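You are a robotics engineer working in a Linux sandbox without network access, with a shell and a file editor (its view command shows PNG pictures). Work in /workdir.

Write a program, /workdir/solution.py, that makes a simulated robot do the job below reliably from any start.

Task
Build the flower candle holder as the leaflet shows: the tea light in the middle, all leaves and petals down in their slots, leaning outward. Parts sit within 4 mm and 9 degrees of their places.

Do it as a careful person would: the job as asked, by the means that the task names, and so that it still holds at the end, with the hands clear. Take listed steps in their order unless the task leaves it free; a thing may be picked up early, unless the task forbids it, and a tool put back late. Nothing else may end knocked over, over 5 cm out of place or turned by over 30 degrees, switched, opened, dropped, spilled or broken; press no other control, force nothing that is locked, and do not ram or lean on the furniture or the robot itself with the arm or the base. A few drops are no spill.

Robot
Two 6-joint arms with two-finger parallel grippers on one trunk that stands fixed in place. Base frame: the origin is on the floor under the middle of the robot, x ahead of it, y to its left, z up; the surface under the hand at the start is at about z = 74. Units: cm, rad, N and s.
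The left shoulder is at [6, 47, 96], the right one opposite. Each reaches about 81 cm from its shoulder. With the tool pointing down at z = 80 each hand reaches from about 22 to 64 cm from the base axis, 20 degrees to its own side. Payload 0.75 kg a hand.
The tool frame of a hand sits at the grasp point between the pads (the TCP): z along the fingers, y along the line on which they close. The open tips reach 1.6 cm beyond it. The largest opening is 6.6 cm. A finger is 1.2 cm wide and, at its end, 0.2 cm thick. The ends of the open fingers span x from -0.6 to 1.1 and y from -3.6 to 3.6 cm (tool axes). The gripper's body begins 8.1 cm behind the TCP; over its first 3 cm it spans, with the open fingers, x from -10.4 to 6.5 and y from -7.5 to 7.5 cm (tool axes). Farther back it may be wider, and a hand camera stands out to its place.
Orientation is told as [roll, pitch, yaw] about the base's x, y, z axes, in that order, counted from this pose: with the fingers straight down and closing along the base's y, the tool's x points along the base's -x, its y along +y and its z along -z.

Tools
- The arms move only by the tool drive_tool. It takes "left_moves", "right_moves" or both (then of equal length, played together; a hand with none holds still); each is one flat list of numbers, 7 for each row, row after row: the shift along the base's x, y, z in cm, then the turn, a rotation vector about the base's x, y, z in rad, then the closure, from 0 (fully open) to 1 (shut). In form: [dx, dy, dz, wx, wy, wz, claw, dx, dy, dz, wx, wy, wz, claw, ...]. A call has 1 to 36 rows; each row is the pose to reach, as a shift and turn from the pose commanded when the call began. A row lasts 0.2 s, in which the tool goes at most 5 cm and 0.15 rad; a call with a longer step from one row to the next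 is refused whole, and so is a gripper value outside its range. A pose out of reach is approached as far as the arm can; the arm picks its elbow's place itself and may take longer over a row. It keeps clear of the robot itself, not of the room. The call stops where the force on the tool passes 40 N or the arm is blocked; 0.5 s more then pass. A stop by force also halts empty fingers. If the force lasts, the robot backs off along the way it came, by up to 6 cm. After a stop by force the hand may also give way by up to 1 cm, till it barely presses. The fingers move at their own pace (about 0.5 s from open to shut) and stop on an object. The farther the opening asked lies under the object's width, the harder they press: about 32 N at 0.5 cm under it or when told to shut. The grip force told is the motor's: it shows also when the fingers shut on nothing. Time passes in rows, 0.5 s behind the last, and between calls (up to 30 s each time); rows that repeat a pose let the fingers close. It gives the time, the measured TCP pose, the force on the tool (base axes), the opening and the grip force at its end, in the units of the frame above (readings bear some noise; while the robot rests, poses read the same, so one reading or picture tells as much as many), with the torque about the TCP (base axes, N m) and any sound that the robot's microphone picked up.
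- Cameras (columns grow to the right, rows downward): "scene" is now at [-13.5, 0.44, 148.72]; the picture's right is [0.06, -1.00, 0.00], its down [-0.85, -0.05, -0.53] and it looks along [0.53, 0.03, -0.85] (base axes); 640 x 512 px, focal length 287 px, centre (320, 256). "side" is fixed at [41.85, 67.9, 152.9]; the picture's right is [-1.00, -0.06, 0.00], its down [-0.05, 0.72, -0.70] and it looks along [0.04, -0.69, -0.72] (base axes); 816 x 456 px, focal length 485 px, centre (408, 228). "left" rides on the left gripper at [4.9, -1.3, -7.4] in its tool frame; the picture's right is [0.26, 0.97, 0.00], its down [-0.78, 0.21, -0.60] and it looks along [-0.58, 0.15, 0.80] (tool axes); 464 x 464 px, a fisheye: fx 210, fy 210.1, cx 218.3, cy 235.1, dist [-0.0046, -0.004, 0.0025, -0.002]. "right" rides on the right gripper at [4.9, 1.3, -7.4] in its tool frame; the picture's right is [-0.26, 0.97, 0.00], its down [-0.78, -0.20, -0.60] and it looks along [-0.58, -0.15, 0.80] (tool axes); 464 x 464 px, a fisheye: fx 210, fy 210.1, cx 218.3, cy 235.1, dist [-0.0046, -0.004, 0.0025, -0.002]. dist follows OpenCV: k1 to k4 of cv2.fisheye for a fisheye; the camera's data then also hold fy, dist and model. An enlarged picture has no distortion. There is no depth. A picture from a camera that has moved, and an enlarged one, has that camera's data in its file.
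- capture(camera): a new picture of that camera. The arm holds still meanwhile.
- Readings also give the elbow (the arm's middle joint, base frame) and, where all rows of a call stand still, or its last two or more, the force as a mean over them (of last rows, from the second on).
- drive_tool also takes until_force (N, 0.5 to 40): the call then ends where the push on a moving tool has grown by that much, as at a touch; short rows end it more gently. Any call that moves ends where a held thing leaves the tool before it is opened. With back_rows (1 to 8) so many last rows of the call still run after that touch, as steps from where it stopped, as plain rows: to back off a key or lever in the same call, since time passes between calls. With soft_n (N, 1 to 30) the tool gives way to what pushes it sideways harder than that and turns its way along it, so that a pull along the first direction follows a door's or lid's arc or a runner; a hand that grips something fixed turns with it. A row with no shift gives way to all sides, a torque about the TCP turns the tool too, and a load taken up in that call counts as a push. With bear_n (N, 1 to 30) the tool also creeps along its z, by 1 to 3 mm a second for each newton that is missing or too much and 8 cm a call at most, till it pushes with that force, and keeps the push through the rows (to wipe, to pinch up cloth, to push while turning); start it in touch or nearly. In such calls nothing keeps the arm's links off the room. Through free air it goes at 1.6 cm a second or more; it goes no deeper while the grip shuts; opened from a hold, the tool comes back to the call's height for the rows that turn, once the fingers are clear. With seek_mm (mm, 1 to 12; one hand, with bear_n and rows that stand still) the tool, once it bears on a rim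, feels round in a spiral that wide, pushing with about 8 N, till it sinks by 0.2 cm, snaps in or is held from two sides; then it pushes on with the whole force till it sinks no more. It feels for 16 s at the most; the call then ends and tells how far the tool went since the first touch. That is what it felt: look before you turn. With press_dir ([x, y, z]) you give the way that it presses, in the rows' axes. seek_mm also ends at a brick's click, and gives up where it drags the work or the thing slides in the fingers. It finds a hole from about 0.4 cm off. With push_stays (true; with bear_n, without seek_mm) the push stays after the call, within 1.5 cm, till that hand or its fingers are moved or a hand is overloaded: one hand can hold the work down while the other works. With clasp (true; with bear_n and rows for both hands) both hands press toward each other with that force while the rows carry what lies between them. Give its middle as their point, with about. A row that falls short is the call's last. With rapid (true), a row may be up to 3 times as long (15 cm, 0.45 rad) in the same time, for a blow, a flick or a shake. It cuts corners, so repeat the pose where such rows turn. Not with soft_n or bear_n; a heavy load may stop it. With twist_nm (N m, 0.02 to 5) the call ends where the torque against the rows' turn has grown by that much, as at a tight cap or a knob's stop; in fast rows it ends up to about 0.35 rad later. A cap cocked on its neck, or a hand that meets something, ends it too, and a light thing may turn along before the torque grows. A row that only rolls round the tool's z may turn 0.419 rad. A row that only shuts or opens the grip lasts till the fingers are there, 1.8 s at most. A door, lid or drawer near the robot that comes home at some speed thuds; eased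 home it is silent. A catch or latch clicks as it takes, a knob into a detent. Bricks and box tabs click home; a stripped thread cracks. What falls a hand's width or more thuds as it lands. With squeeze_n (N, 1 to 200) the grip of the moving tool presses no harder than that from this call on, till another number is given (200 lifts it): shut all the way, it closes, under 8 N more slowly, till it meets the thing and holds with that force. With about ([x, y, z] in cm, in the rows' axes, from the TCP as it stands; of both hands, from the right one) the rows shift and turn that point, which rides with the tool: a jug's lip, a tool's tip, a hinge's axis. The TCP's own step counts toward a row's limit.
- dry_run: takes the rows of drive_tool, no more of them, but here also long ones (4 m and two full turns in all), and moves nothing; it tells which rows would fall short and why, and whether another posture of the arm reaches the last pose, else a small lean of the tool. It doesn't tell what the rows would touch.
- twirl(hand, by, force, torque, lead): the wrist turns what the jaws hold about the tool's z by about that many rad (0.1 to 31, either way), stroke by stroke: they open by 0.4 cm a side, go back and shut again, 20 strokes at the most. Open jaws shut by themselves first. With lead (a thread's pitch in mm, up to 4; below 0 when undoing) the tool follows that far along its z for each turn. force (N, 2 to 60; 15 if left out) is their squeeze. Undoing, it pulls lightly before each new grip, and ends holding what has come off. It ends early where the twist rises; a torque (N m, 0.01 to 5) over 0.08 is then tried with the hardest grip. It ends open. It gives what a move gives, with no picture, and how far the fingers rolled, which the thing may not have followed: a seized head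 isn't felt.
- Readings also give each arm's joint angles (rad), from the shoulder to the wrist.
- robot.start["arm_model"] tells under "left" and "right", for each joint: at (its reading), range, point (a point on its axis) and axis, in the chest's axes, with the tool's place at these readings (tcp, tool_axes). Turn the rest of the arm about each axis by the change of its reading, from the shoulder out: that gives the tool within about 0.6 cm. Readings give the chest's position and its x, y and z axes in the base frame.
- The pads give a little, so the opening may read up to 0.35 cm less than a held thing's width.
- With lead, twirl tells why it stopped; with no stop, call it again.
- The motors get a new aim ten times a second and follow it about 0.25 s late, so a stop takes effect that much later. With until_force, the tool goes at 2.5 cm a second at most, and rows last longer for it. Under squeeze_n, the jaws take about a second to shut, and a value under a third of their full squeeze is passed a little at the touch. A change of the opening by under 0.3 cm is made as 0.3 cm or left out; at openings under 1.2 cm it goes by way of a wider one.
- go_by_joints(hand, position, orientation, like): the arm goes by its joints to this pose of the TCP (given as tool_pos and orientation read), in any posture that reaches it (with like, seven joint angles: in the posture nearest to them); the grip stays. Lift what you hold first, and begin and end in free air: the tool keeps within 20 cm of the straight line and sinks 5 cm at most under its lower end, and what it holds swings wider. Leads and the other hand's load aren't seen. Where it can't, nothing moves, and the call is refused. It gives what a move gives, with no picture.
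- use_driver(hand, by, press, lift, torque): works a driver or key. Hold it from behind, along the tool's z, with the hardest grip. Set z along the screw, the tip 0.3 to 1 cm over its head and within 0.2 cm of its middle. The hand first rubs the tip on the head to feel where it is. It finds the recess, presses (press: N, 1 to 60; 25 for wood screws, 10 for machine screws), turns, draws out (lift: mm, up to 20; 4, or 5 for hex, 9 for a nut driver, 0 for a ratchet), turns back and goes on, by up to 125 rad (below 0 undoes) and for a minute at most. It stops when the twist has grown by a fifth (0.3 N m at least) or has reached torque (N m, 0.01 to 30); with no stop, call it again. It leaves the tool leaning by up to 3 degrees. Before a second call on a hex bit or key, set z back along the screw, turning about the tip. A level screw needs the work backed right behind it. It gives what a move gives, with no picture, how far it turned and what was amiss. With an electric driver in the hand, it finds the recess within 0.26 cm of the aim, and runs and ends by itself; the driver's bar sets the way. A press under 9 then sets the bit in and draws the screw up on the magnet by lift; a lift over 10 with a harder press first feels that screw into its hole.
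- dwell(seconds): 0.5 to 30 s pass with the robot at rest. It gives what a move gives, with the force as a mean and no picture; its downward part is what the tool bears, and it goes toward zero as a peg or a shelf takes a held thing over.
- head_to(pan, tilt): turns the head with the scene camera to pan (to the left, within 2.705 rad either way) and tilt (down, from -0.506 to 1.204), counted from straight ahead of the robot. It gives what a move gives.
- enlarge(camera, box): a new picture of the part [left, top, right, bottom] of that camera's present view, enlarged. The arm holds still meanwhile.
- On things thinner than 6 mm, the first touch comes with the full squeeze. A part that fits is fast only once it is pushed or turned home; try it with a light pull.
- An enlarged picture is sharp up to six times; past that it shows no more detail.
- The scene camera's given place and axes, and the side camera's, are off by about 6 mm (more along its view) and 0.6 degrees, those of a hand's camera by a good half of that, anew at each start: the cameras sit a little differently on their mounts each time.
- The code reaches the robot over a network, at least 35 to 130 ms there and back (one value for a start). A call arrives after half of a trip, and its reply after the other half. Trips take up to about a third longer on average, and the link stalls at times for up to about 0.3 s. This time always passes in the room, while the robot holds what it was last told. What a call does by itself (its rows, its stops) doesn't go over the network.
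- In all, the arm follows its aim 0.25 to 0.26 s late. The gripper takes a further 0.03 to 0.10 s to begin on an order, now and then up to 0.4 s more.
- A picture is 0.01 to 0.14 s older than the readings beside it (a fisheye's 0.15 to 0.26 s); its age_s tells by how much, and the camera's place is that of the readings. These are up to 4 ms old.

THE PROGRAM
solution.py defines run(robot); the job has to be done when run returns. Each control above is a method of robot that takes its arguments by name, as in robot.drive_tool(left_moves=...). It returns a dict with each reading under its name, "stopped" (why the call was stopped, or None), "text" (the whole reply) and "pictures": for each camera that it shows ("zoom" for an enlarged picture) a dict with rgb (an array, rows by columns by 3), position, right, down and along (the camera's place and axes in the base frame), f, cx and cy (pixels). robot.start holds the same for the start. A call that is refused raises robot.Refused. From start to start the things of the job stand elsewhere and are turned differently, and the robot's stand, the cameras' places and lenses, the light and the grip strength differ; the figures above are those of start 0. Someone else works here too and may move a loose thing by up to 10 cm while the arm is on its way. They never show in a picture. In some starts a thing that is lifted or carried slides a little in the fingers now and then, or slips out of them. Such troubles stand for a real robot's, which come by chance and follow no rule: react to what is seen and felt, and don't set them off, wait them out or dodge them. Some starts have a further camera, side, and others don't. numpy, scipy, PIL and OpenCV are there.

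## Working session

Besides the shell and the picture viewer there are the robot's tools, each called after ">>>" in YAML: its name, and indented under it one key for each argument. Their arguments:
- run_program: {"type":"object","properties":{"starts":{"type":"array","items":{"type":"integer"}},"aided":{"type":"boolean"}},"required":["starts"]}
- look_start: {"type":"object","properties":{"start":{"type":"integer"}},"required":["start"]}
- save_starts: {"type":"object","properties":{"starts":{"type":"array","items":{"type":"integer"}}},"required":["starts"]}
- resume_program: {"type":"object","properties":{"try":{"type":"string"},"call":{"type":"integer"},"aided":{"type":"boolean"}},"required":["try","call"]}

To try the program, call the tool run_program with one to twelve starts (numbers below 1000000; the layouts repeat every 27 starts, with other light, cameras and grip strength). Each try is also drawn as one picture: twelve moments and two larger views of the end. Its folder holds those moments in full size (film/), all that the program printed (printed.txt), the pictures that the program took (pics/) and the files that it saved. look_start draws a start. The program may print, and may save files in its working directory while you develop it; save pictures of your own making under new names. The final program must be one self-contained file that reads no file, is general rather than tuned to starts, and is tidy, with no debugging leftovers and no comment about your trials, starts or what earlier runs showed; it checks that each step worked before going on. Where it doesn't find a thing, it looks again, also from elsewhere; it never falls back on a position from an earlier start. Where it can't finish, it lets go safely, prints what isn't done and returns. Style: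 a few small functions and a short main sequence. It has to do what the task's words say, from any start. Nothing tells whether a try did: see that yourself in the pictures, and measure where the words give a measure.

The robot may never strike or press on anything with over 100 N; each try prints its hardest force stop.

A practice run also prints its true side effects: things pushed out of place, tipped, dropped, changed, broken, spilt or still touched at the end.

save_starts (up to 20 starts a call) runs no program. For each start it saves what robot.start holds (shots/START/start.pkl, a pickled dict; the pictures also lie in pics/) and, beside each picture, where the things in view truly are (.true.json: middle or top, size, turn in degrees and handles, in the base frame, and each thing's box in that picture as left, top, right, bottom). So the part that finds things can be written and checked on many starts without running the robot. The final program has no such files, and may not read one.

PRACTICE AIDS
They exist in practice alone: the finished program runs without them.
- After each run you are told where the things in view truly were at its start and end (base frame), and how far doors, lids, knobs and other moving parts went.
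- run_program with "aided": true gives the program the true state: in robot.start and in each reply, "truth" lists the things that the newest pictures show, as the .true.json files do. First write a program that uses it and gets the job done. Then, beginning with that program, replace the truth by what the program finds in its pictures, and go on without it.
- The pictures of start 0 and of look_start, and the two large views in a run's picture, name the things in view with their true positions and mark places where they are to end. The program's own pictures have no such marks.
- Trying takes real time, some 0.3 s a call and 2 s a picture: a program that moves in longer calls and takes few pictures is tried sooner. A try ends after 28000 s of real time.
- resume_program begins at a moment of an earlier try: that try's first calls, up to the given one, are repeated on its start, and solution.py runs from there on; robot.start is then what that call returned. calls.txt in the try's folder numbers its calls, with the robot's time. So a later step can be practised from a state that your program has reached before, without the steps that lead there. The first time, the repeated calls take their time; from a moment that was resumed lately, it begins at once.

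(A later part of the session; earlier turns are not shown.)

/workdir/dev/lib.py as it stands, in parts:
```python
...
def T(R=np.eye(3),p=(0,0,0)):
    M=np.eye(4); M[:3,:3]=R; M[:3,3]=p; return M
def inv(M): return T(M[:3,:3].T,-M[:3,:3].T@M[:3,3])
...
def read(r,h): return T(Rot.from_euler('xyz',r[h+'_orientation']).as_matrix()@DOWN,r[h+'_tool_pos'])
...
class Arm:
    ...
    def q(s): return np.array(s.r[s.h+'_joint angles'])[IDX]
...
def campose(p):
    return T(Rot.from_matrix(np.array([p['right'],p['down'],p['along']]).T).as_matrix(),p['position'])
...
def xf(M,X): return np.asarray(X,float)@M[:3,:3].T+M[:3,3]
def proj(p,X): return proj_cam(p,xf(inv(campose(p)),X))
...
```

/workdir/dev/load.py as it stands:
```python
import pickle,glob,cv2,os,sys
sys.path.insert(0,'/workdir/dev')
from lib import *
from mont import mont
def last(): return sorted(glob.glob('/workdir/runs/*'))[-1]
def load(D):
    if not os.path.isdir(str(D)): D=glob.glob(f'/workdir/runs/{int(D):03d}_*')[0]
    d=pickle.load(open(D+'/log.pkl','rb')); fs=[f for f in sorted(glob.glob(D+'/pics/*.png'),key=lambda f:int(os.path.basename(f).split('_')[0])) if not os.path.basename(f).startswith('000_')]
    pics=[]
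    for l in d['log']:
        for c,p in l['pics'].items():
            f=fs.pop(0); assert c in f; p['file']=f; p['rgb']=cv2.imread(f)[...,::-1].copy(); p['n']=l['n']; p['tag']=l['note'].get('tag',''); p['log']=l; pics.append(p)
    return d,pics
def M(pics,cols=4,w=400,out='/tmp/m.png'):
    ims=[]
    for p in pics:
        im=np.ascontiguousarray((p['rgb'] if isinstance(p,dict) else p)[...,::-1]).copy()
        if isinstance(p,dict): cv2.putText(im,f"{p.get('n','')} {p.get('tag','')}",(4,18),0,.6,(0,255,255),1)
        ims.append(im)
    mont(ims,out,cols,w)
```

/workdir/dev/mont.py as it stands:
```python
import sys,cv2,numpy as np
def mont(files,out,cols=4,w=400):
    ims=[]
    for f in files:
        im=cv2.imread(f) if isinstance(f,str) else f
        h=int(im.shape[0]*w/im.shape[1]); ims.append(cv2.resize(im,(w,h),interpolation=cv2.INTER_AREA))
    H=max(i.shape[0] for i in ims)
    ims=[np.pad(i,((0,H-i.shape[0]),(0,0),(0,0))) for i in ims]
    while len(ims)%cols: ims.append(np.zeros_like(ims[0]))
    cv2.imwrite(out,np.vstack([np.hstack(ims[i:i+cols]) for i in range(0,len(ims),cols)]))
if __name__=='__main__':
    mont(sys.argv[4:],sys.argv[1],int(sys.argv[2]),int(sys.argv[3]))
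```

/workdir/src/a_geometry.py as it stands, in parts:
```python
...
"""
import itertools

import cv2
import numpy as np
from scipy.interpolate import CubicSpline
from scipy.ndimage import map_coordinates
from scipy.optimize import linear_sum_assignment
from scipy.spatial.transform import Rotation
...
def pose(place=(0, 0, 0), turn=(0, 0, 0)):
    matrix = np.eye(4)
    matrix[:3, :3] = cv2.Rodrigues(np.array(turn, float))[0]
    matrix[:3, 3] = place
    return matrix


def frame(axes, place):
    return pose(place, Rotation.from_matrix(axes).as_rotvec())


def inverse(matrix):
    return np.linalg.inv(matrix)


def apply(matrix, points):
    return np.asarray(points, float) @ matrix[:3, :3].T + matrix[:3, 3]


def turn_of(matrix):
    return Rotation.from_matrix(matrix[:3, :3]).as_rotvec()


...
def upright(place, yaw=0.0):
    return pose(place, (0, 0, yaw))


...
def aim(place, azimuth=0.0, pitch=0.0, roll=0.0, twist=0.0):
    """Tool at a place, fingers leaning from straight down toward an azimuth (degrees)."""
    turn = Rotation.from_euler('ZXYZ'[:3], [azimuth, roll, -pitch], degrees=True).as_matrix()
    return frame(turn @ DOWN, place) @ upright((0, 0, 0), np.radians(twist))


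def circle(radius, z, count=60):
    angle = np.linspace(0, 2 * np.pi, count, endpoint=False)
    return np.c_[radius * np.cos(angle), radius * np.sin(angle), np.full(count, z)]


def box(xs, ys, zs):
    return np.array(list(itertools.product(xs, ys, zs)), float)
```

View /tmp/m.png

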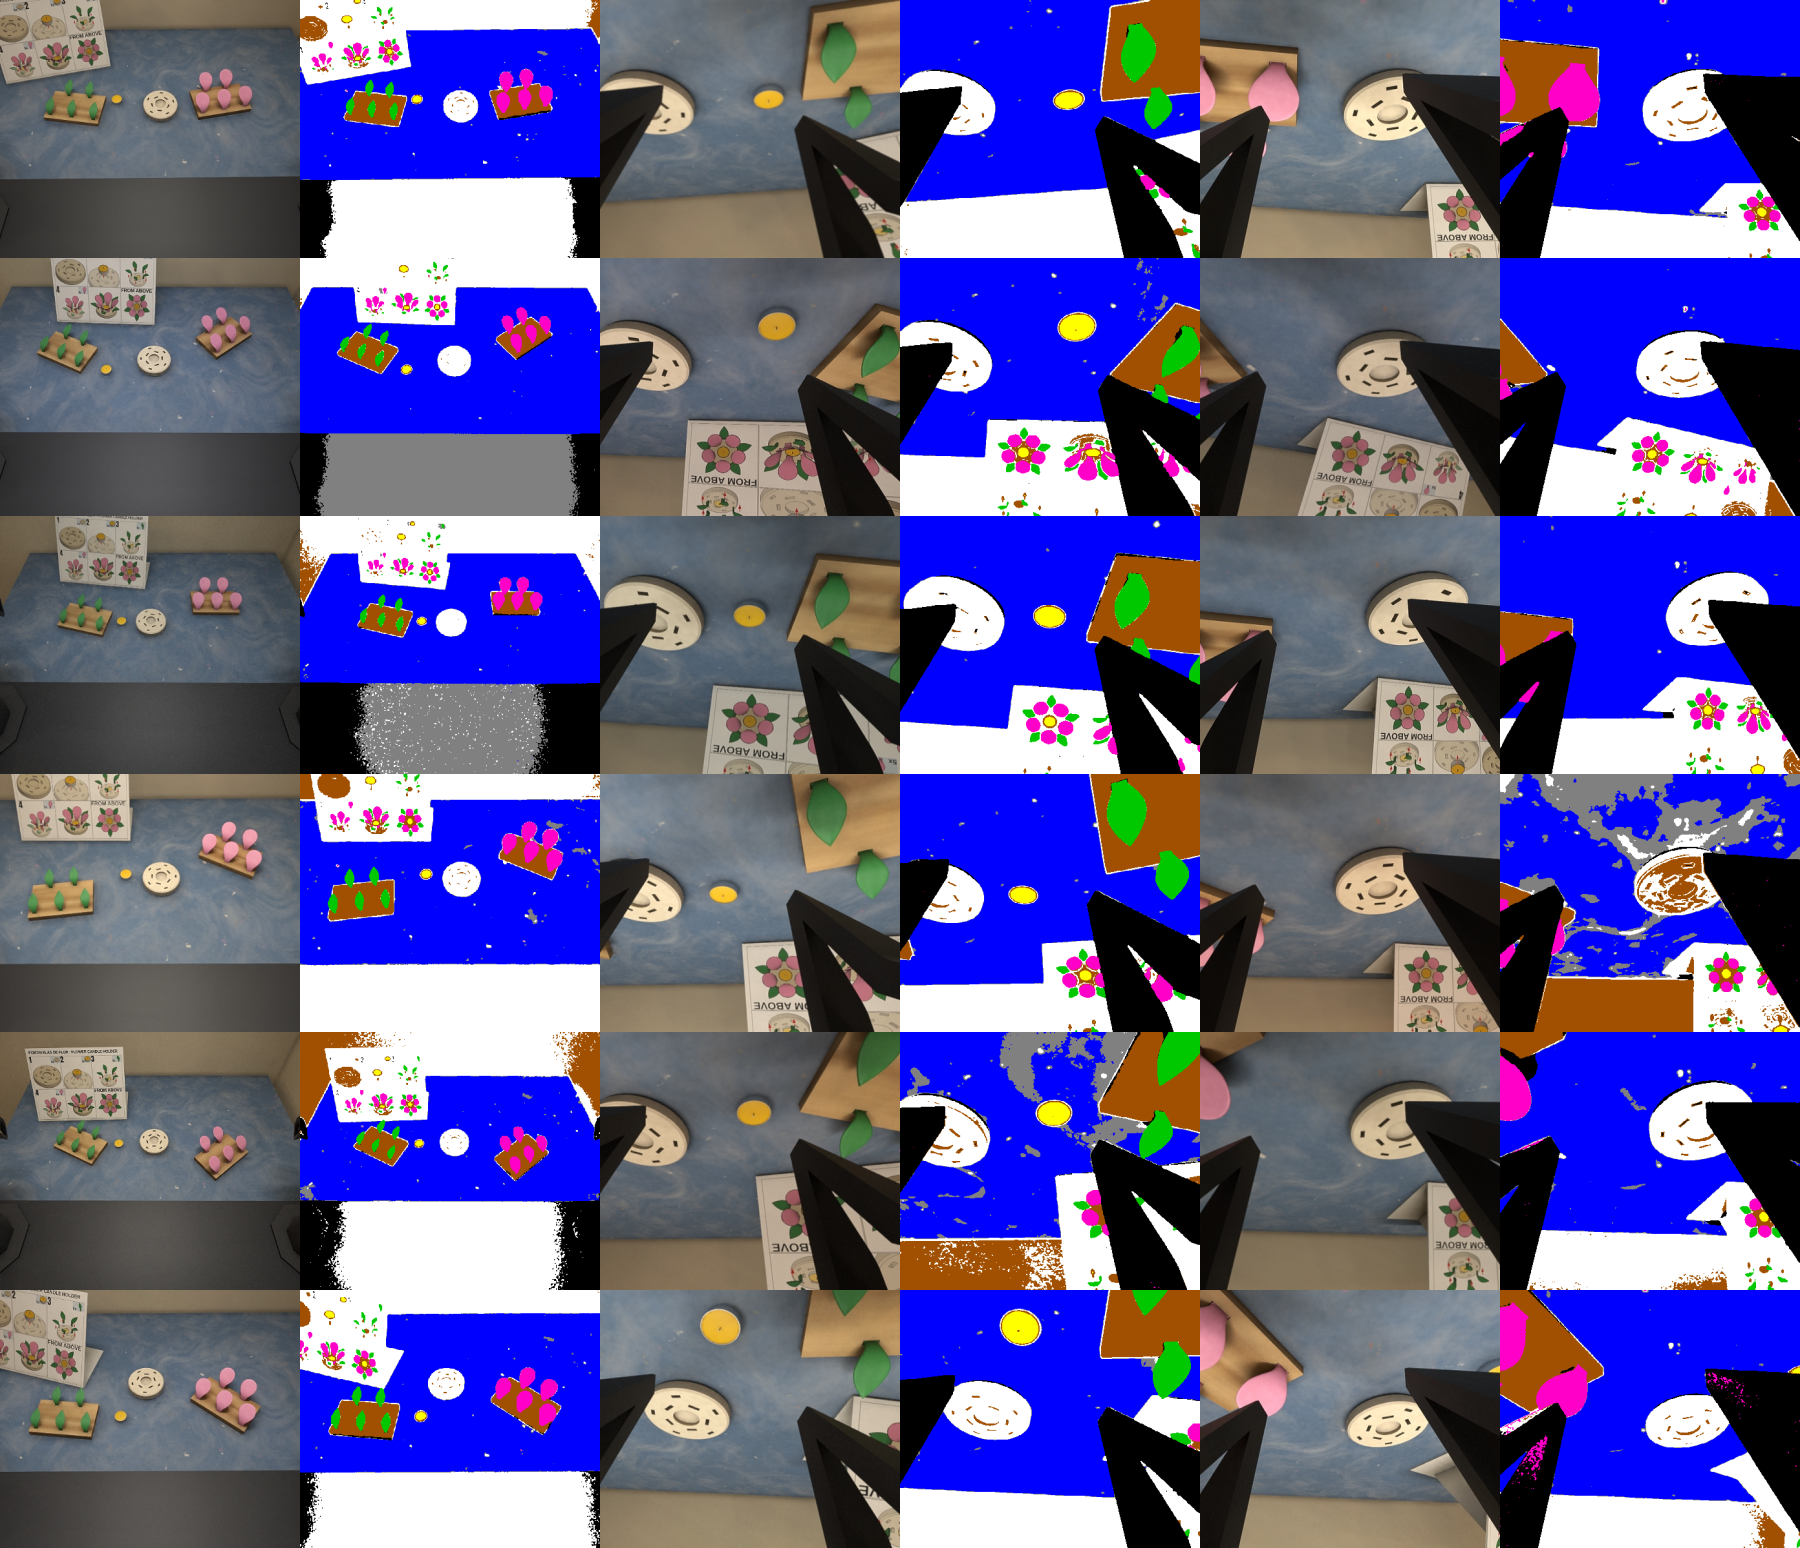

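```bash
cd /workdir/dev; cat > wb.py <<'EOF'
from load import *
import json
def samp(p,X):
    u=proj(p,X); H,W=p['rgb'].shape[:2]; ok=(u>2).all(1)&(u[:,0]<W-2)&(u[:,1]<H-2); u=u[ok].round().astype(int); c=p['rgb'][u[:,1],u[:,0]].astype(float); return c
gx,gy=np.meshgrid(np.arange(28,70,1.),np.arange(-45,45,1.)); X=np.c_[gx.ravel(),gy.ravel(),np.full(gx.size,74)]
R={}
for s in range(27):
    st=pickle.load(open(f'../shots/{s}/start.pkl','rb'))
    for cam in('scene','left','right'):
        p=st['pictures'][cam]; c=samp(p,X); c=c[c.max(1)>50]; t=np.median(c/c[:,1:2],0); tb=np.median(c[:,1])
        th={x['name']:x for x in json.load(open(glob.glob(f'../shots/{s}/pics/*{cam}*.true.json')[0]))['things']}
        if 'flower base' not in th: continue
        a=np.linspace(0,6.28,60); B=np.array(th['flower base']['centre'])+np.c_[4*np.cos(a),4*np.sin(a),a*0+1.2]; c=samp(p,B); c=c[c[:,1]>tb*1.3]
        if len(c)<20: continue
        k=np.median(c/c[:,1:2],0); R.setdefault(cam,[]).append([t[0],t[2],tb,k[0],k[2],np.median(c[:,1]),k[0]/t[0],k[2]/t[2],np.median(c[:,1])/tb])
for cam,v in R.items():
    v=np.array(v); print(cam,len(v)); print(' mean',v.mean(0)); print(' std ',v.std(0)); print(' min ',v.min(0)); print(' max ',v.max(0))
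EOF
python wb.py
```

```text
scene 27
 mean [  0.916   1.093 125.296   1.045   0.87  230.111   1.142   0.796   1.841]
 std  [ 0.022  0.024 12.301  0.029  0.023 17.449  0.038  0.023  0.058]
 min  [  0.871   1.064 100.      1.      0.831 188.      1.055   0.768   1.7  ]
 max  [  0.948   1.15  150.      1.096   0.925 255.      1.193   0.852   1.939]
right 15
 mean [  0.927   1.085 149.333   1.003   0.937 243.6     1.082   0.864   1.632]
 std  [ 0.025  0.027  8.146  0.021  0.027 12.611  0.022  0.026  0.037]
 min  [  0.868   1.034 134.      0.939   0.901 215.      1.04    0.814   1.574]
 max  [  0.975   1.133 162.      1.037   0.996 255.      1.128   0.932   1.678]
left 14
 mean [  0.937   1.065 153.714   1.009   0.928 247.714   1.078   0.872   1.616]
 std  [ 0.039  0.042 10.905  0.025  0.041  8.598  0.034  0.038  0.068]
 min  [  0.892   0.975 133.      0.984   0.861 229.      1.006   0.817   1.474]
 max  [  1.03    1.13  173.      1.086   0.996 255.      1.127   0.924   1.722]
```

```bash
cd /workdir/dev; cat > wb2.py <<'EOF'
from load import *
gx,gy=np.meshgrid(np.arange(28,62,.5),np.arange(-45,45,.5)); X=np.c_[gx.ravel(),gy.ravel(),np.full(gx.size,74)]
def samp(p,X):
    X=X[xf(inv(campose(p)),X)[:,2]>1]
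    u=proj(p,X); H,W=p['rgb'].shape[:2]; ok=(u>2).all(1)&(u[:,0]<W-2)&(u[:,1]<H-2); u=u[ok].round().astype(int); c=cv2.GaussianBlur(p['rgb'],(0,0),1)[u[:,1],u[:,0]].astype(float); return c
def warm(c): return (c[:,0]-c[:,2])/(c.max(1)+15)
for s in(2,3,5,6,9,10,17,24):
    d,P=load(f'/workdir/runs/011_start{s}')
    for q in(P[1],P[2],P[5]):
        c=samp(q,X); c=c[c.max(1)>55]; t=np.median(c[warm(c)<np.percentile(warm(c),70)],0); gain=np.array([.85,1,1.17])*t[1]/t
        a=cv2.GaussianBlur(q['rgb'],(0,0),1).reshape(-1,3).astype(float); 
        c2=c*gain; w=warm(c2); 
        cream=c2[(c2[:,1]>1.55*t[1])&(w<.36)&(c2[:,1]>c2[:,2])]; wood=c2[(w>.36)&(w<.62)&(c2[:,0]>c2[:,1])]; wax=c2[w>.62]
        pc=lambda c:np.percentile(warm(c),[5,50,95]).round(2) if len(c)>3 else None
        print(s,t,(t/t[1]).round(2),'table',pc(c2[w<.03]),'cream',pc(cream),'wood',pc(wood),'wax',pc(wax),'fing',np.percentile(a[a.max(1)<50].max(1),[50,95]))
EOF
python wb2.py
```

```text
2 [ 96. 106. 116.] [0.91 1.   1.09] table [-0.29 -0.24 -0.13] cream [0.1  0.13 0.14] wood [0.37 0.4  0.44] wax [0.69 0.75 0.78] fing [47. 49.]
2 [102. 112. 123.] [0.91 1.   1.1 ] table [-0.3  -0.23 -0.05] cream [0.11 0.14 0.15] wood [0.36 0.39 0.43] wax [0.64 0.75 0.78] fing [25. 40.]
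2 [113. 127. 139.] [0.89 1.   1.09] table [-0.28 -0.22 -0.15] cream [0.1  0.14 0.17] wood [0.37 0.41 0.46] wax None fing [31. 43.]
3 [102. 112. 125.] [0.91 1.   1.12] table [-0.28 -0.23 -0.16] cream [0.11 0.14 0.15] wood [0.37 0.41 0.45] wax [0.65 0.72 0.75] fing [48. 49.]
3 [107. 116. 130.] [0.92 1.   1.12] table [-0.31 -0.24 -0.14] cream [0.1  0.13 0.14] wood [0.36 0.38 0.45] wax [0.62 0.68 0.72] fing [24. 42.]
3 [ 95. 110. 128.] [0.86 1.   1.16] table [-0.28 -0.23 -0.15] cream [0.15 0.16 0.17] wood [0.37 0.4  0.45] wax None fing [24. 36.]
5 [ 97. 110. 130.] [0.88 1.   1.18] table [-0.28 -0.23 -0.16] cream [0.13 0.15 0.16] wood [0.37 0.41 0.45] wax [0.65 0.74 0.76] fing [47. 49.]
5 [ 97. 102. 115.] [0.95 1.   1.13] table [-0.3  -0.23 -0.16] cream [0.1  0.12 0.14] wood [0.36 0.38 0.43] wax [0.66 0.72 0.76] fing [21. 35.]
5 [ 89.  99. 113.] [0.9  1.   1.14] table [-0.27 -0.22 -0.15] cream [0.15 0.17 0.17] wood [0.38 0.42 0.45] wax None fing [22. 33.]
6 [ 87. 100. 113.] [0.87 1.   1.13] table [-0.29 -0.23 -0.14] cream [0.11 0.14 0.15] wood [0.37 0.4  0.45] wax [0.64 0.74 0.76] fing [43. 49.]
6 [ 87. 100. 112.] [0.87 1.   1.12] table [-0.29 -0.22 -0.04] cream [0.13 0.15 0.16] wood [0.37 0.39 0.43] wax [0.67 0.74 0.77] fing [20. 31.]
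6 [ 97. 109. 122.] [0.89 1.   1.12] table [-0.28 -0.23 -0.15] cream [0.14 0.16 0.17] wood [0.37 0.43 0.47] wax None fing [24. 33.]Traceback (most recent call last):
  File "/workdir/dev/wb2.py", line 15, in <module>
    print(s,t,(t/t[1]).round(2),'table',pc(c2[w<.03]),'cream',pc(cream),'wood',pc(wood),'wax',pc(wax),'fing',np.percentile(a[a.max(1)<50].max(1),[50,95]))
                                                                                                             ~~~~~~~~~~~~~^^^^^^^^^^^^^^^^^^^^^^^^^^^^^^^
    return _quantile_unchecked(
        a, q, axis, out, overwrite_input, method, keepdims, weights)
    return _ureduce(a,
                    func=_quantile_ureduce_func,
    ...<5 lines>...
                    overwrite_input=overwrite_input,
                    method=method)
    r = func(a, **kwargs)
    result = _quantile(arr,
                       quantiles=q,
    ...<2 lines>...
                       out=out,
                       weights=wgt)
    slices_having_nans = np.isnan(arr[-1, ...])
                                  ~~~^^^^^^^^^
IndexError: index -1 is out of bounds for axis 0 with size 0
```

```bash
cd /workdir/dev; python -c "
from load import *
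d,p=load(8)
print([(q['n'],q['tag'],int(q['f'])) for q in p][:14])
S=[q for q in p if q['tag']=='step']
d6,p6=load(6)
print([(q['n'],q['tag'],int(q['f'])) for q in p6 if 'leaf' not in q['tag'] and 'petal' not in q['tag']])
B=[q for q in p6 if ('base' in q['tag'] or 'tea' in q['tag'])]
M([S[0]]+B[:7],4,400)
im=S[0]['rgb']; print(np.percentile(im.max(2),[1,2,5,50,95]))
"
```

```text
[(3, '', 626), (5, '', 210), (6, 'base', 245), (10, 'over', 6077), (14, 'in', 6077), (16, 'drag', 6085), (18, 'drag', 6013), (20, 'drag', 6077), (22, 'drag', 5943), (24, 'drag', 5943), (26, 'drag', 5829), (29, '', 210), (30, 'base', 108), (31, '', 210)]
[(1, 'truth', 421), (108, 'base side', 3840), (110, 'base fish', 210), (111, 'base zoom', 416), (113, 'base fish', 210), (114, 'base zoom', 374), (116, 'base fish', 210), (117, 'base zoom', 427), (120, 'base fish', 210), (121, 'base zoom', 516), (123, 'base fish', 210), (124, 'base zoom', 473), (126, 'base fish', 210), (127, 'base zoom', 548)]
[  2.   5.   8.  90. 144.]
```

View /tmp/m.png

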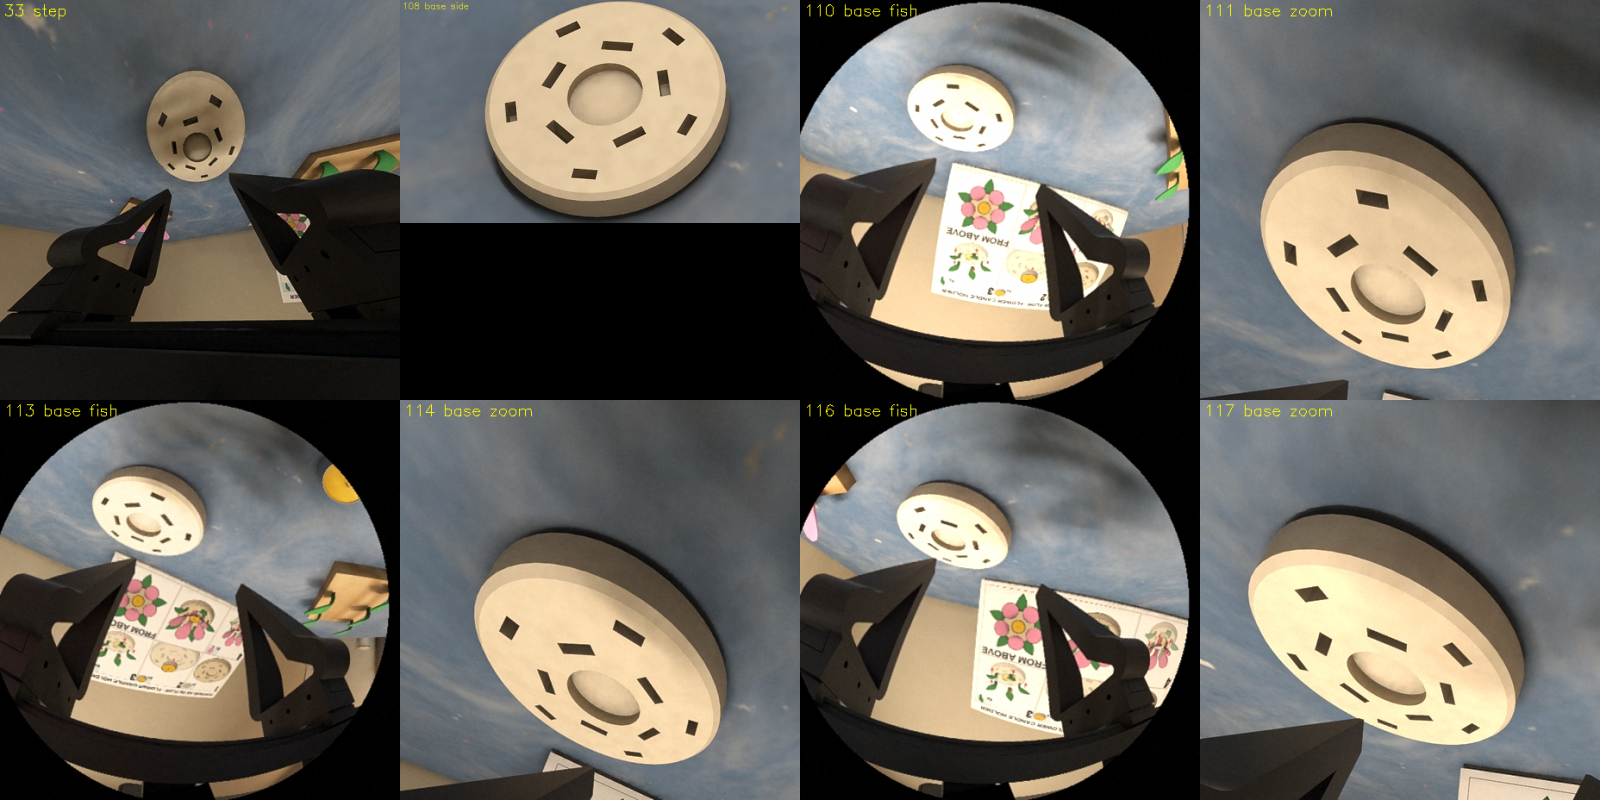

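```bash
cd /workdir/src; python - <<'EOF'
import re
s=open('a_geometry.py').read()
s=s.replace("from scipy.ndimage import map_coordinates\n","").replace("'ZXYZ'[:3]","'ZXY'").replace("import itertools\n","import itertools\nfrom collections import namedtuple\n")
open('a_geometry.py','w').write(s)
EOF
cat > b_kit.py <<'EOF'

# ---------------------------------------------------------------- the kit

UNSEEN, FINGER, DARK, CLOTH, CREAM, WOOD, WAX, GREEN, PINK = range(9)

# The outline of a union of convex pieces, with the colours expected on its two sides.
Shape = namedtuple('Shape', 'pieces inside outside')
Part = namedtuple('Part', 'name hand colour shape blade waist width tab slots')

TABLE_TOP, STAND_TOP, BASE_TOP = 74.0, 75.8, 76.4
STAND_SLOTS = [(-4.5, -8), (-4.5, 0), (-4.5, 8), (4.5, -4), (4.5, 4)]
BASE_RADIUS, HOLE_DEPTH = 6.3, 0.7
LIGHT_RADIUS, LIGHT_HEIGHT = 1.9, 1.5
TAB_LENGTH, TAB_THICKNESS, SLOT_PLAY = 1.3, 0.44, 0.096


def blade_surface(length, widths, leans, thickness, cupping, squareness):
    """Rings of points along a blade that rises from the origin and leans toward x."""
    def along(values, where):
        return CubicSpline(np.linspace(0, 1, len(values)), values)(where)

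    station = np.linspace(0, 0.99, 30)[:, None]
    share, fine = np.sin(station * np.pi / 2), np.linspace(0.0025, 0.9975, 200)
    spine = np.r_[0, np.cumsum(np.exp(1j * along(leans, fine)))] * length / len(fine)
    spine = np.interp(share, np.linspace(0, 1, len(spine)), spine)
    width, depth = along([*widths, 0], station), along(thickness, share) / 2
    ring = circle(1, 0, 24)[:, :2].T
    across, through = np.sign(ring) * np.abs(ring) ** squareness
    y = width * across
    off = depth * width / np.hypot(width, depth / 2) * through - along(cupping, share) * y ** 2
    point = spine + 1j * off * np.exp(1j * along(leans, share))
    return np.stack([point.imag, y, point.real], -1)


def make_part(name, hand, colour, tab_width, slot_radius, first_slot, *blade):
    rings = blade_surface(*blade)
    tab = box((-TAB_THICKNESS / 2, TAB_THICKNESS / 2), (-tab_width / 2, tab_width / 2), (-TAB_LENGTH, 0))
    pieces = [tab] + [np.vstack(pair) for pair in zip(rings, rings[1:])]
    widest = rings[rings[:, 0, 1].argmax(), 0]
    slots = [upright((0, 0, 0), np.radians(first_slot + 72 * k)) @ pose((slot_radius, 0, 0)) for k in range(5)]
    others = [c for c in (DARK, CLOTH, CREAM, WOOD, WAX, GREEN, PINK) if c != colour]
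    return Part(name, hand, colour, Shape(pieces, [colour], others), rings[3:22:2, 4:9:2].reshape(-1, 3),
                widest * (1, 0, 1), 2 * widest[1], tab_width, slots)


LEAF = make_part('leaf', 'left', GREEN, 1.14, 4.9, 36, 6.526,
                 (.661, .728, 1.154, 1.466, 1.438, 1.205, .881, .547, .259, .094),
                 (.134, .448, 1.098, 1.302, 1.247), (.499, .474, .423), (.118, -.03, -.057), 0.61)
PETAL = make_part('petal', 'right', PINK, 1.54, 3.1, 0, 7.31,
                  (.859, .966, 1.558, 2.168, 2.467, 2.455, 2.236, 1.831, 1.281, .594),
                  (.086, .363, .814, .931, .936), (.328, .552, .39), (.055, .033, .057), 0.63)

RIM = Shape([np.vstack([circle(6.0, 0), circle(BASE_RADIUS, -0.3)])], [CREAM], [DARK, CLOTH])
WAX_TOP = Shape([circle(1.8, 0)], [WAX], [DARK, CLOTH, CREAM, WOOD])


def slot_shape(part, numbers):
    x, y = (TAB_THICKNESS + SLOT_PLAY) / 2, (part.tab + SLOT_PLAY) / 2
    return Shape([apply(part.slots[k], box((-x, x), (-y, y), (0,))) for k in numbers], [DARK], [CREAM])

EOF
cat > c_vision.py <<'EOF'

# ---------------------------------------------------------------- pictures

class View:
    """An enlarged picture with its camera and a colour class for every pixel."""

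    def __init__(self, picture, gain=1.0, mount=(0, 0, 0)):
        axes = np.array([picture['right'], picture['down'], picture['along']]).T
        self.camera = frame(axes, picture['position']) @ pose(mount)
        self.focal, self.centre = picture['f'], np.array([picture['cx'], picture['cy']])
        self.rgb = cv2.GaussianBlur((picture['rgb'] * gain).astype(np.float32), (0, 0), 0.7)
        self.classes = classify(self.rgb)

    def depth(self, points):
        return np.maximum(apply(inverse(self.camera), points)[..., 2], 0.5)

    def project(self, points):
        local = apply(inverse(self.camera), points)
        return self.centre + self.focal * local[..., :2] / np.maximum(local[..., 2:], 0.5)

    def on_plane(self, pixel, height):
        ray = self.camera[:3, :3] @ np.r_[(pixel - self.centre) / self.focal, 1]
        return self.camera[:3, 3] + ray * (height - self.camera[2, 3]) / ray[2]

    def classes_at(self, points):
        return sample(self.classes, self.project(points), cv2.INTER_NEAREST)


def sample(image, pixels, how=cv2.INTER_LINEAR):
    found = cv2.remap(image, np.atleast_2d(pixels[..., 0]).astype(np.float32),
                      np.atleast_2d(pixels[..., 1]).astype(np.float32), how)
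    return found.reshape(pixels.shape[:-1] + image.shape[2:])


def classify(rgb):
    red, green, blue = rgb.transpose(2, 0, 1)
    top = rgb.max(2)
    scale = top + 15
    warmth = (red - blue) / scale
    rules = [(GREEN, (green - np.maximum(red, blue) > 0.1 * scale) & (top > 30)),
             (PINK, (red - green > 0.13 * scale) & (blue - green > -0.04 * scale) & (top > 50)),
             (DARK, top < 52),
             (WAX, warmth > 0.58),
             (CLOTH, warmth < -0.04),
             (DARK, top < 0.68 * cv2.dilate(top, np.ones((9, 9), np.uint8))),
             (WOOD, warmth > 0.28)]
    classes = np.select([test for _, test in rules], [name for name, _ in rules], CREAM).astype(np.uint8)
    blobs = cv2.connectedComponents(((top < 52) & (classes == DARK)).astype(np.uint8))[1]
    from_border = np.setdiff1d(np.r_[blobs[-1], blobs[:, 0], blobs[:, -1]], 0)
    classes[np.isin(blobs, from_border)] = FINGER
    return classes


def white_balance(view):
    """Channel gains that give the table cloth its usual blue."""
    grid = box(np.arange(28, 62, 0.5), np.arange(-45, 45, 0.5), (TABLE_TOP,))
    colours = sample(view.rgb, view.project(grid))
    colours = colours[colours.max(1) > 55]
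    warmth = (colours[:, 0] - colours[:, 2]) / colours.max(1)
    cloth = np.median(colours[warmth < np.percentile(warmth, 70)], axis=0)
    return np.array([0.85, 1.0, 1.17]) * cloth[1] / cloth


def outline(view, shape, where):
    """Points of a shape that lie on its outline in a picture, their outward normals there, and its mask."""
    mask = np.zeros(view.classes.shape, np.uint8)
    points, normals = [np.zeros((0, 3))], [np.zeros((0, 2))]
    for piece in shape.pieces:
        pixels = view.project(apply(where, piece)).astype(np.float32)
        first = cv2.convexHull(pixels, returnPoints=False).ravel()
        second = np.roll(first, -1)
        cv2.fillConvexPoly(mask, (pixels[first] * 16).astype(np.int32), 1, shift=4)
        sides = pixels[second] - pixels[first]
        lengths = np.linalg.norm(sides, axis=1) + 1e-6
        marks = np.arange(1.5, lengths.sum(), max(3, lengths.sum() / 200))
        side = np.searchsorted(np.cumsum(lengths), marks).clip(0, len(sides) - 1)
        left = ((np.cumsum(lengths)[side] - marks) / lengths[side])[:, None]
        points.append(piece[first[side]] * left + piece[second[side]] * (1 - left))
        normals.append(sides[side, ::-1] * (1, -1) / lengths[side, None])
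    points, normals = np.vstack(points), np.vstack(normals)
    beyond = view.project(apply(where, points)) + 1.8 * normals
    free = (beyond > 4).all(1) & (beyond < np.array(mask.shape[::-1]) - 5).all(1)
    free[free] = mask[tuple(beyond[free].round().astype(int).T[::-1])] == 0
    return points[free], normals[free], mask


def match_edges(view, shape, where, reach):
    """Outline points that have a fitting edge within reach (cm): points, normals, edge pixels, number sought."""
    points, normals, _ = outline(view, shape, where)
    if not len(points):
        return points, normals, normals, 0
    pixels = view.project(apply(where, points))
    span = int(max(2, reach * view.focal / view.depth(apply(where, points)).mean())) + 3
    steps = np.arange(-span, span + 0.1, 0.5)
    lines = pixels[:, None] + steps[:, None] * normals[:, None]
    classes, colours = sample(view.classes, lines, cv2.INTER_NEAREST), sample(view.rgb, lines)
    fitting = np.isin(classes[:, :-10], shape.inside) & np.isin(classes[:, 10:], shape.outside)
    slope = np.linalg.norm(np.gradient(colours, axis=1), axis=2)
    strength = slope[:, 5:-5] * fitting * (1 - 0.6 * np.abs(steps[5:-5]) / span)
    near = strength.argmax(1)[:, None] + np.arange(2, 9)
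    weights = np.take_along_axis(slope, near, 1) ** 3 + 1e-9
    edges = pixels + normals * ((steps[near] * weights).sum(1) / weights.sum(1))[:, None]
    good = strength.max(1) > 3
    return points[good], normals[good], edges[good], len(points)


def fit(views, shapes, start, slack, reaches, pivot=(0, 0, 0), prior=None):
    """The pose at which the shapes lie on the pictures' edges, and the share of their outline that does.

    slack tells how far it may be from the prior: degrees about and cm along its own axes, at the pivot.
    """
    where, about = start, pose(pivot)
    prior = start if prior is None else prior
    stiffness = 1 / np.r_[np.radians(slack[:3]), slack[3:]]
    for reach in reaches:
        matches = [(view, *match_edges(view, shape, where, reach)) for view in views for shape in shapes]
        for _ in range(4):
            off = inverse(prior @ about) @ where @ about
            rows, gaps, hits = [np.diag(stiffness)], [-stiffness * np.r_[turn_of(off), off[:3, 3]]], 0
            for view, points, normals, edges, _ in matches:
                pixels = view.project(apply(where, points))
                gap = ((edges - pixels) * normals).sum(1)
                pull = np.stack([((view.project(apply(where, points + step)) - pixels) * normals).sum(1)
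                                 for step in 0.01 * np.eye(3)], 1) / 0.01
                tolerance = np.maximum(0.6, reach / 3 * np.linalg.norm(pull, axis=1))
                weight = 0.7 / np.hypot(tolerance, gap)
                rows.append(np.c_[np.cross(points - pivot, pull), pull] * weight[:, None])
                gaps.append(gap * weight)
                hits += (np.abs(gap) < 1.5 * tolerance).sum()
            step = np.linalg.lstsq(np.vstack(rows), np.concatenate(gaps), rcond=None)[0]
            where = where @ about @ pose(step[3:], step[:3]) @ inverse(about)
    return where, hits / max(1, sum(match[-1] for match in matches))


def slide_onto(view, shape, where, radius):
    """Shifts a pose across the line of sight, by up to radius (cm), to where the picture shows the shape."""
    mask = outline(view, shape, where)[2]
    if not mask.any():
        return where
    depth = view.depth(where[:3, 3])
    reach = int(radius * view.focal / depth)
    template = 1.7 * mask - 0.7 * cv2.dilate(mask, np.ones((11, 11), np.uint8))
    seen = np.pad(np.isin(view.classes, shape.inside), reach).astype(np.float32)
    scores = cv2.matchTemplate(seen, template.astype(np.float32), cv2.TM_CCORR)
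    offsets = np.mgrid[-reach:reach + 1, -reach:reach + 1][::-1].reshape(2, -1).T
    best = offsets[(scores.ravel() * (1 - 0.3 * (offsets ** 2).sum(1) / reach ** 2)).argmax()]
    return pose(view.camera[:3, :2] @ best * depth / view.focal) @ where

EOF
cd ../dev; cat > core.py <<'EOF'
import load as LD, pickle, glob, sys, os, time
for f in sorted(glob.glob('/workdir/src/[a-e]_*.py')): exec(compile(open(f).read(),f,'exec'))
np.set_printoptions(precision=3,suppress=True,linewidth=170)
M=LD.M
PAL=np.array([[255,0,0],[0,0,0],[90,90,90],[0,0,255],[255,255,255],[160,80,0],[255,255,0],[0,200,0],[255,0,200]],np.uint8)
def draw(view,items,k=2,reach=.1):
    im=cv2.resize(np.clip(view.rgb,0,255).astype(np.uint8),None,fx=k,fy=k)
    for shapes,G in items:
        for sh in shapes:
            X,n,_=outline(view,sh,G)
            for u in view.project(apply(G,X)): cv2.circle(im,tuple(((u+.5)*k-.5).round().astype(int)),1,(255,0,0),-1)
            X,n,e,_=match_edges(view,sh,G,reach)
            for u in e: cv2.circle(im,tuple(((u+.5)*k-.5).round().astype(int)),1,(0,255,255),-1)
    return im
def pe(G): return f"{G[:3,3].round(3)} {np.degrees(turn_of(G)).round(1)}"
EOF
cat > fitfinger.py <<'EOF'
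from core import *
from scipy.optimize import least_squares
# params: tip z, xa, xb, slope a, slope b, inner y offset, tip thickness, outer slope a, outer slope b, outer x slope a,b, inner y slope, dz of B
def finger(g,w,L=1.6):
    z,xa,xb,sa,sb,y0,t,oa,ob,qa,qb,iy,dz=g
    P=np.array([[xa,y0,z],[xb,y0,z+dz],[xa,y0+t,z],[xb,y0+t,z+dz],[xa-sa*L,y0+iy*L,z-L],[xb+sb*L,y0+iy*L,z-L],[xa-qa*L,y0+t+oa*L,z-L],[xb+qb*L,y0+t+ob*L,z-L]])+[0,w/2,0]
    return [P,P*[1,-1,1]]
D=[]
for s in(2,3,5,6,9,10,17,24):
    d,P=LD.load(f'/workdir/runs/011_start{s}'); P=[p for p in P if p['tag']=='finger']
    for h in(0,1):
        Q=P[3*h:3*h+3]; gain=white_balance(View(Q[0]))
        D.append([(View(p,gain),p['log']['note']['w'],p['log']['note']['tool']) for p in Q])
g=np.array([1.6,-.6,.6,.1,.15,0,.15,.5,.5,.1,.15,0,0]); g0=g.copy(); off=np.zeros((len(D),6))
OUT=[CLOTH,CREAM,WOOD,WAX,GREEN,PINK]
def mount(v,tool,o): return v.camera@pose(o[3:],o[:3])@inverse(v.camera)@tool
for it,reach in enumerate([.8,.6,.4,.3,.2,.15,.1,.08,.06]):
    obs=[]
    for i,grp in enumerate(D):
        for v,w,tool in grp:
            G=mount(v,tool,off[i])
            for k,piece in enumerate(finger(g,w)):
                X,n,e,_=match_edges(v,Shape([piece],[FINGER,DARK],OUT),G,reach)
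                ok=X[:,2]>g[0]-1.5
                X,n,e=X[ok],n[ok],e[ok]
                # barycentric on nearest segment
                B=np.zeros((len(X),8))
                prs=np.array([(a,b) for a in range(8) for b in range(a)]); A0=piece[prs[:,0]]; d=piece[prs[:,1]]-A0
                t=np.clip(((X[:,None]-A0)*d).sum(2)/(d*d).sum(1),0,1); j=np.linalg.norm(A0+t[...,None]*d-X[:,None],axis=2).argmin(1); t=t[np.arange(len(X)),j]
                B[np.arange(len(X)),prs[j,0]]=1-t; B[np.arange(len(X)),prs[j,1]]=t
                obs.append((i,v,w,tool,k,B,n,e))
    def res(x):
        gg=x[:13]; oo=x[13:].reshape(-1,6)
        return np.concatenate([((v.project(apply(mount(v,tool,oo[i]),B@finger(gg,w)[k]))-e)*n).sum(1) for i,v,w,tool,k,B,n,e in obs]+[(gg-g0)*5,(oo/[.005,.005,.005,.25,.25,.25]).ravel()*2])
    r=least_squares(res,np.r_[g,off.ravel()],loss='soft_l1',f_scale=max(.5,reach*8),max_nfev=6); g=r.x[:13]; off=r.x[13:].reshape(-1,6)
    print(it,len(r.fun),np.median(np.abs(r.fun)).round(2),g,flush=True)
print(off[:,3:].round(2).T, np.degrees(off[:,:3]).round(2).T)
M([draw(v,[([Shape(finger(g,w),[FINGER,DARK],OUT)],mount(v,tool,off[i]))]) for i in(2,3) for v,w,tool in D[i]],3,560)
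EOF
time python fitfinger.py
```

```text
0 3577 1.32 [ 1.607 -0.592  0.626  0.095  0.149  0.047  0.163  0.5    0.512  0.1    0.176  0.023  0.004]
1 3733 1.07 [ 1.608 -0.591  0.626  0.094  0.149  0.049  0.164  0.5    0.512  0.1    0.177  0.027  0.005]
2 3727 0.92 [ 1.606 -0.575  0.619  0.09   0.148  0.042  0.16   0.5    0.513  0.1    0.185  0.042  0.003]
3 3706 0.42 [ 1.505 -0.231  0.77   0.289  0.146 -0.004  0.183  0.5    0.459  0.1    0.224  0.082  0.104]
4 4008 0.35 [ 1.594 -0.198  0.804  0.332 -0.001 -0.001  0.161  0.5    0.44   0.1    0.2    0.089  0.006]
5 3937 0.33 [ 1.578 -0.2    0.801  0.34  -0.028 -0.002  0.156  0.5    0.443  0.1    0.201  0.092  0.008]
6 3925 0.32 [ 1.572 -0.201  0.8    0.342  0.082 -0.003  0.156  0.5    0.447  0.1    0.199  0.094  0.008]
7 3932 0.31 [ 1.576 -0.203  0.798  0.342  0.096 -0.003  0.157  0.5    0.446  0.1    0.199  0.093  0.006]
8 3923 0.3 [ 1.576 -0.203  0.796  0.343  0.091 -0.003  0.157  0.5    0.446  0.1    0.199  0.094  0.006]
[[-0.01  0.08 -0.13  0.1  -0.25 -0.1  -0.08  0.37 -0.49 -0.03 -0.23  0.06 -0.08  0.2   0.11  0.28]
 [ 0.11 -0.5  -0.73 -0.38  0.27  0.01  0.32 -0.05  0.05 -0.12 -0.21 -0.37  0.27 -0.17  0.1  -0.02]
 [ 0.5   0.4  -0.03 -0.31 -0.43  0.25  0.04  0.57  0.09 -0.03 -0.38 -0.47 -0.26  0.04 -0.12 -0.13]] [[-0.12  0.01 -0.02  0.02 -0.07  0.01 -0.03 -0.04 -0.58  0.02  0.02 -0.01  0.01 -0.06  0.07  0.04]
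 [ 0.72  0.05  0.58 -0.03  0.86  0.18  0.02 -0.04  0.16 -0.02 -0.42 -0.78  0.1  -0.62 -0.02  0.56]
 [ 0.14 -0.37  0.19 -0.04  0.06 -0.11  0.27 -0.5   0.18 -0.1  -0.11 -0.16 -0.07 -0.44 -0.33 -0.46]]
real	0m20.612s
user	0m23.994s
sys	0m0.251s
```

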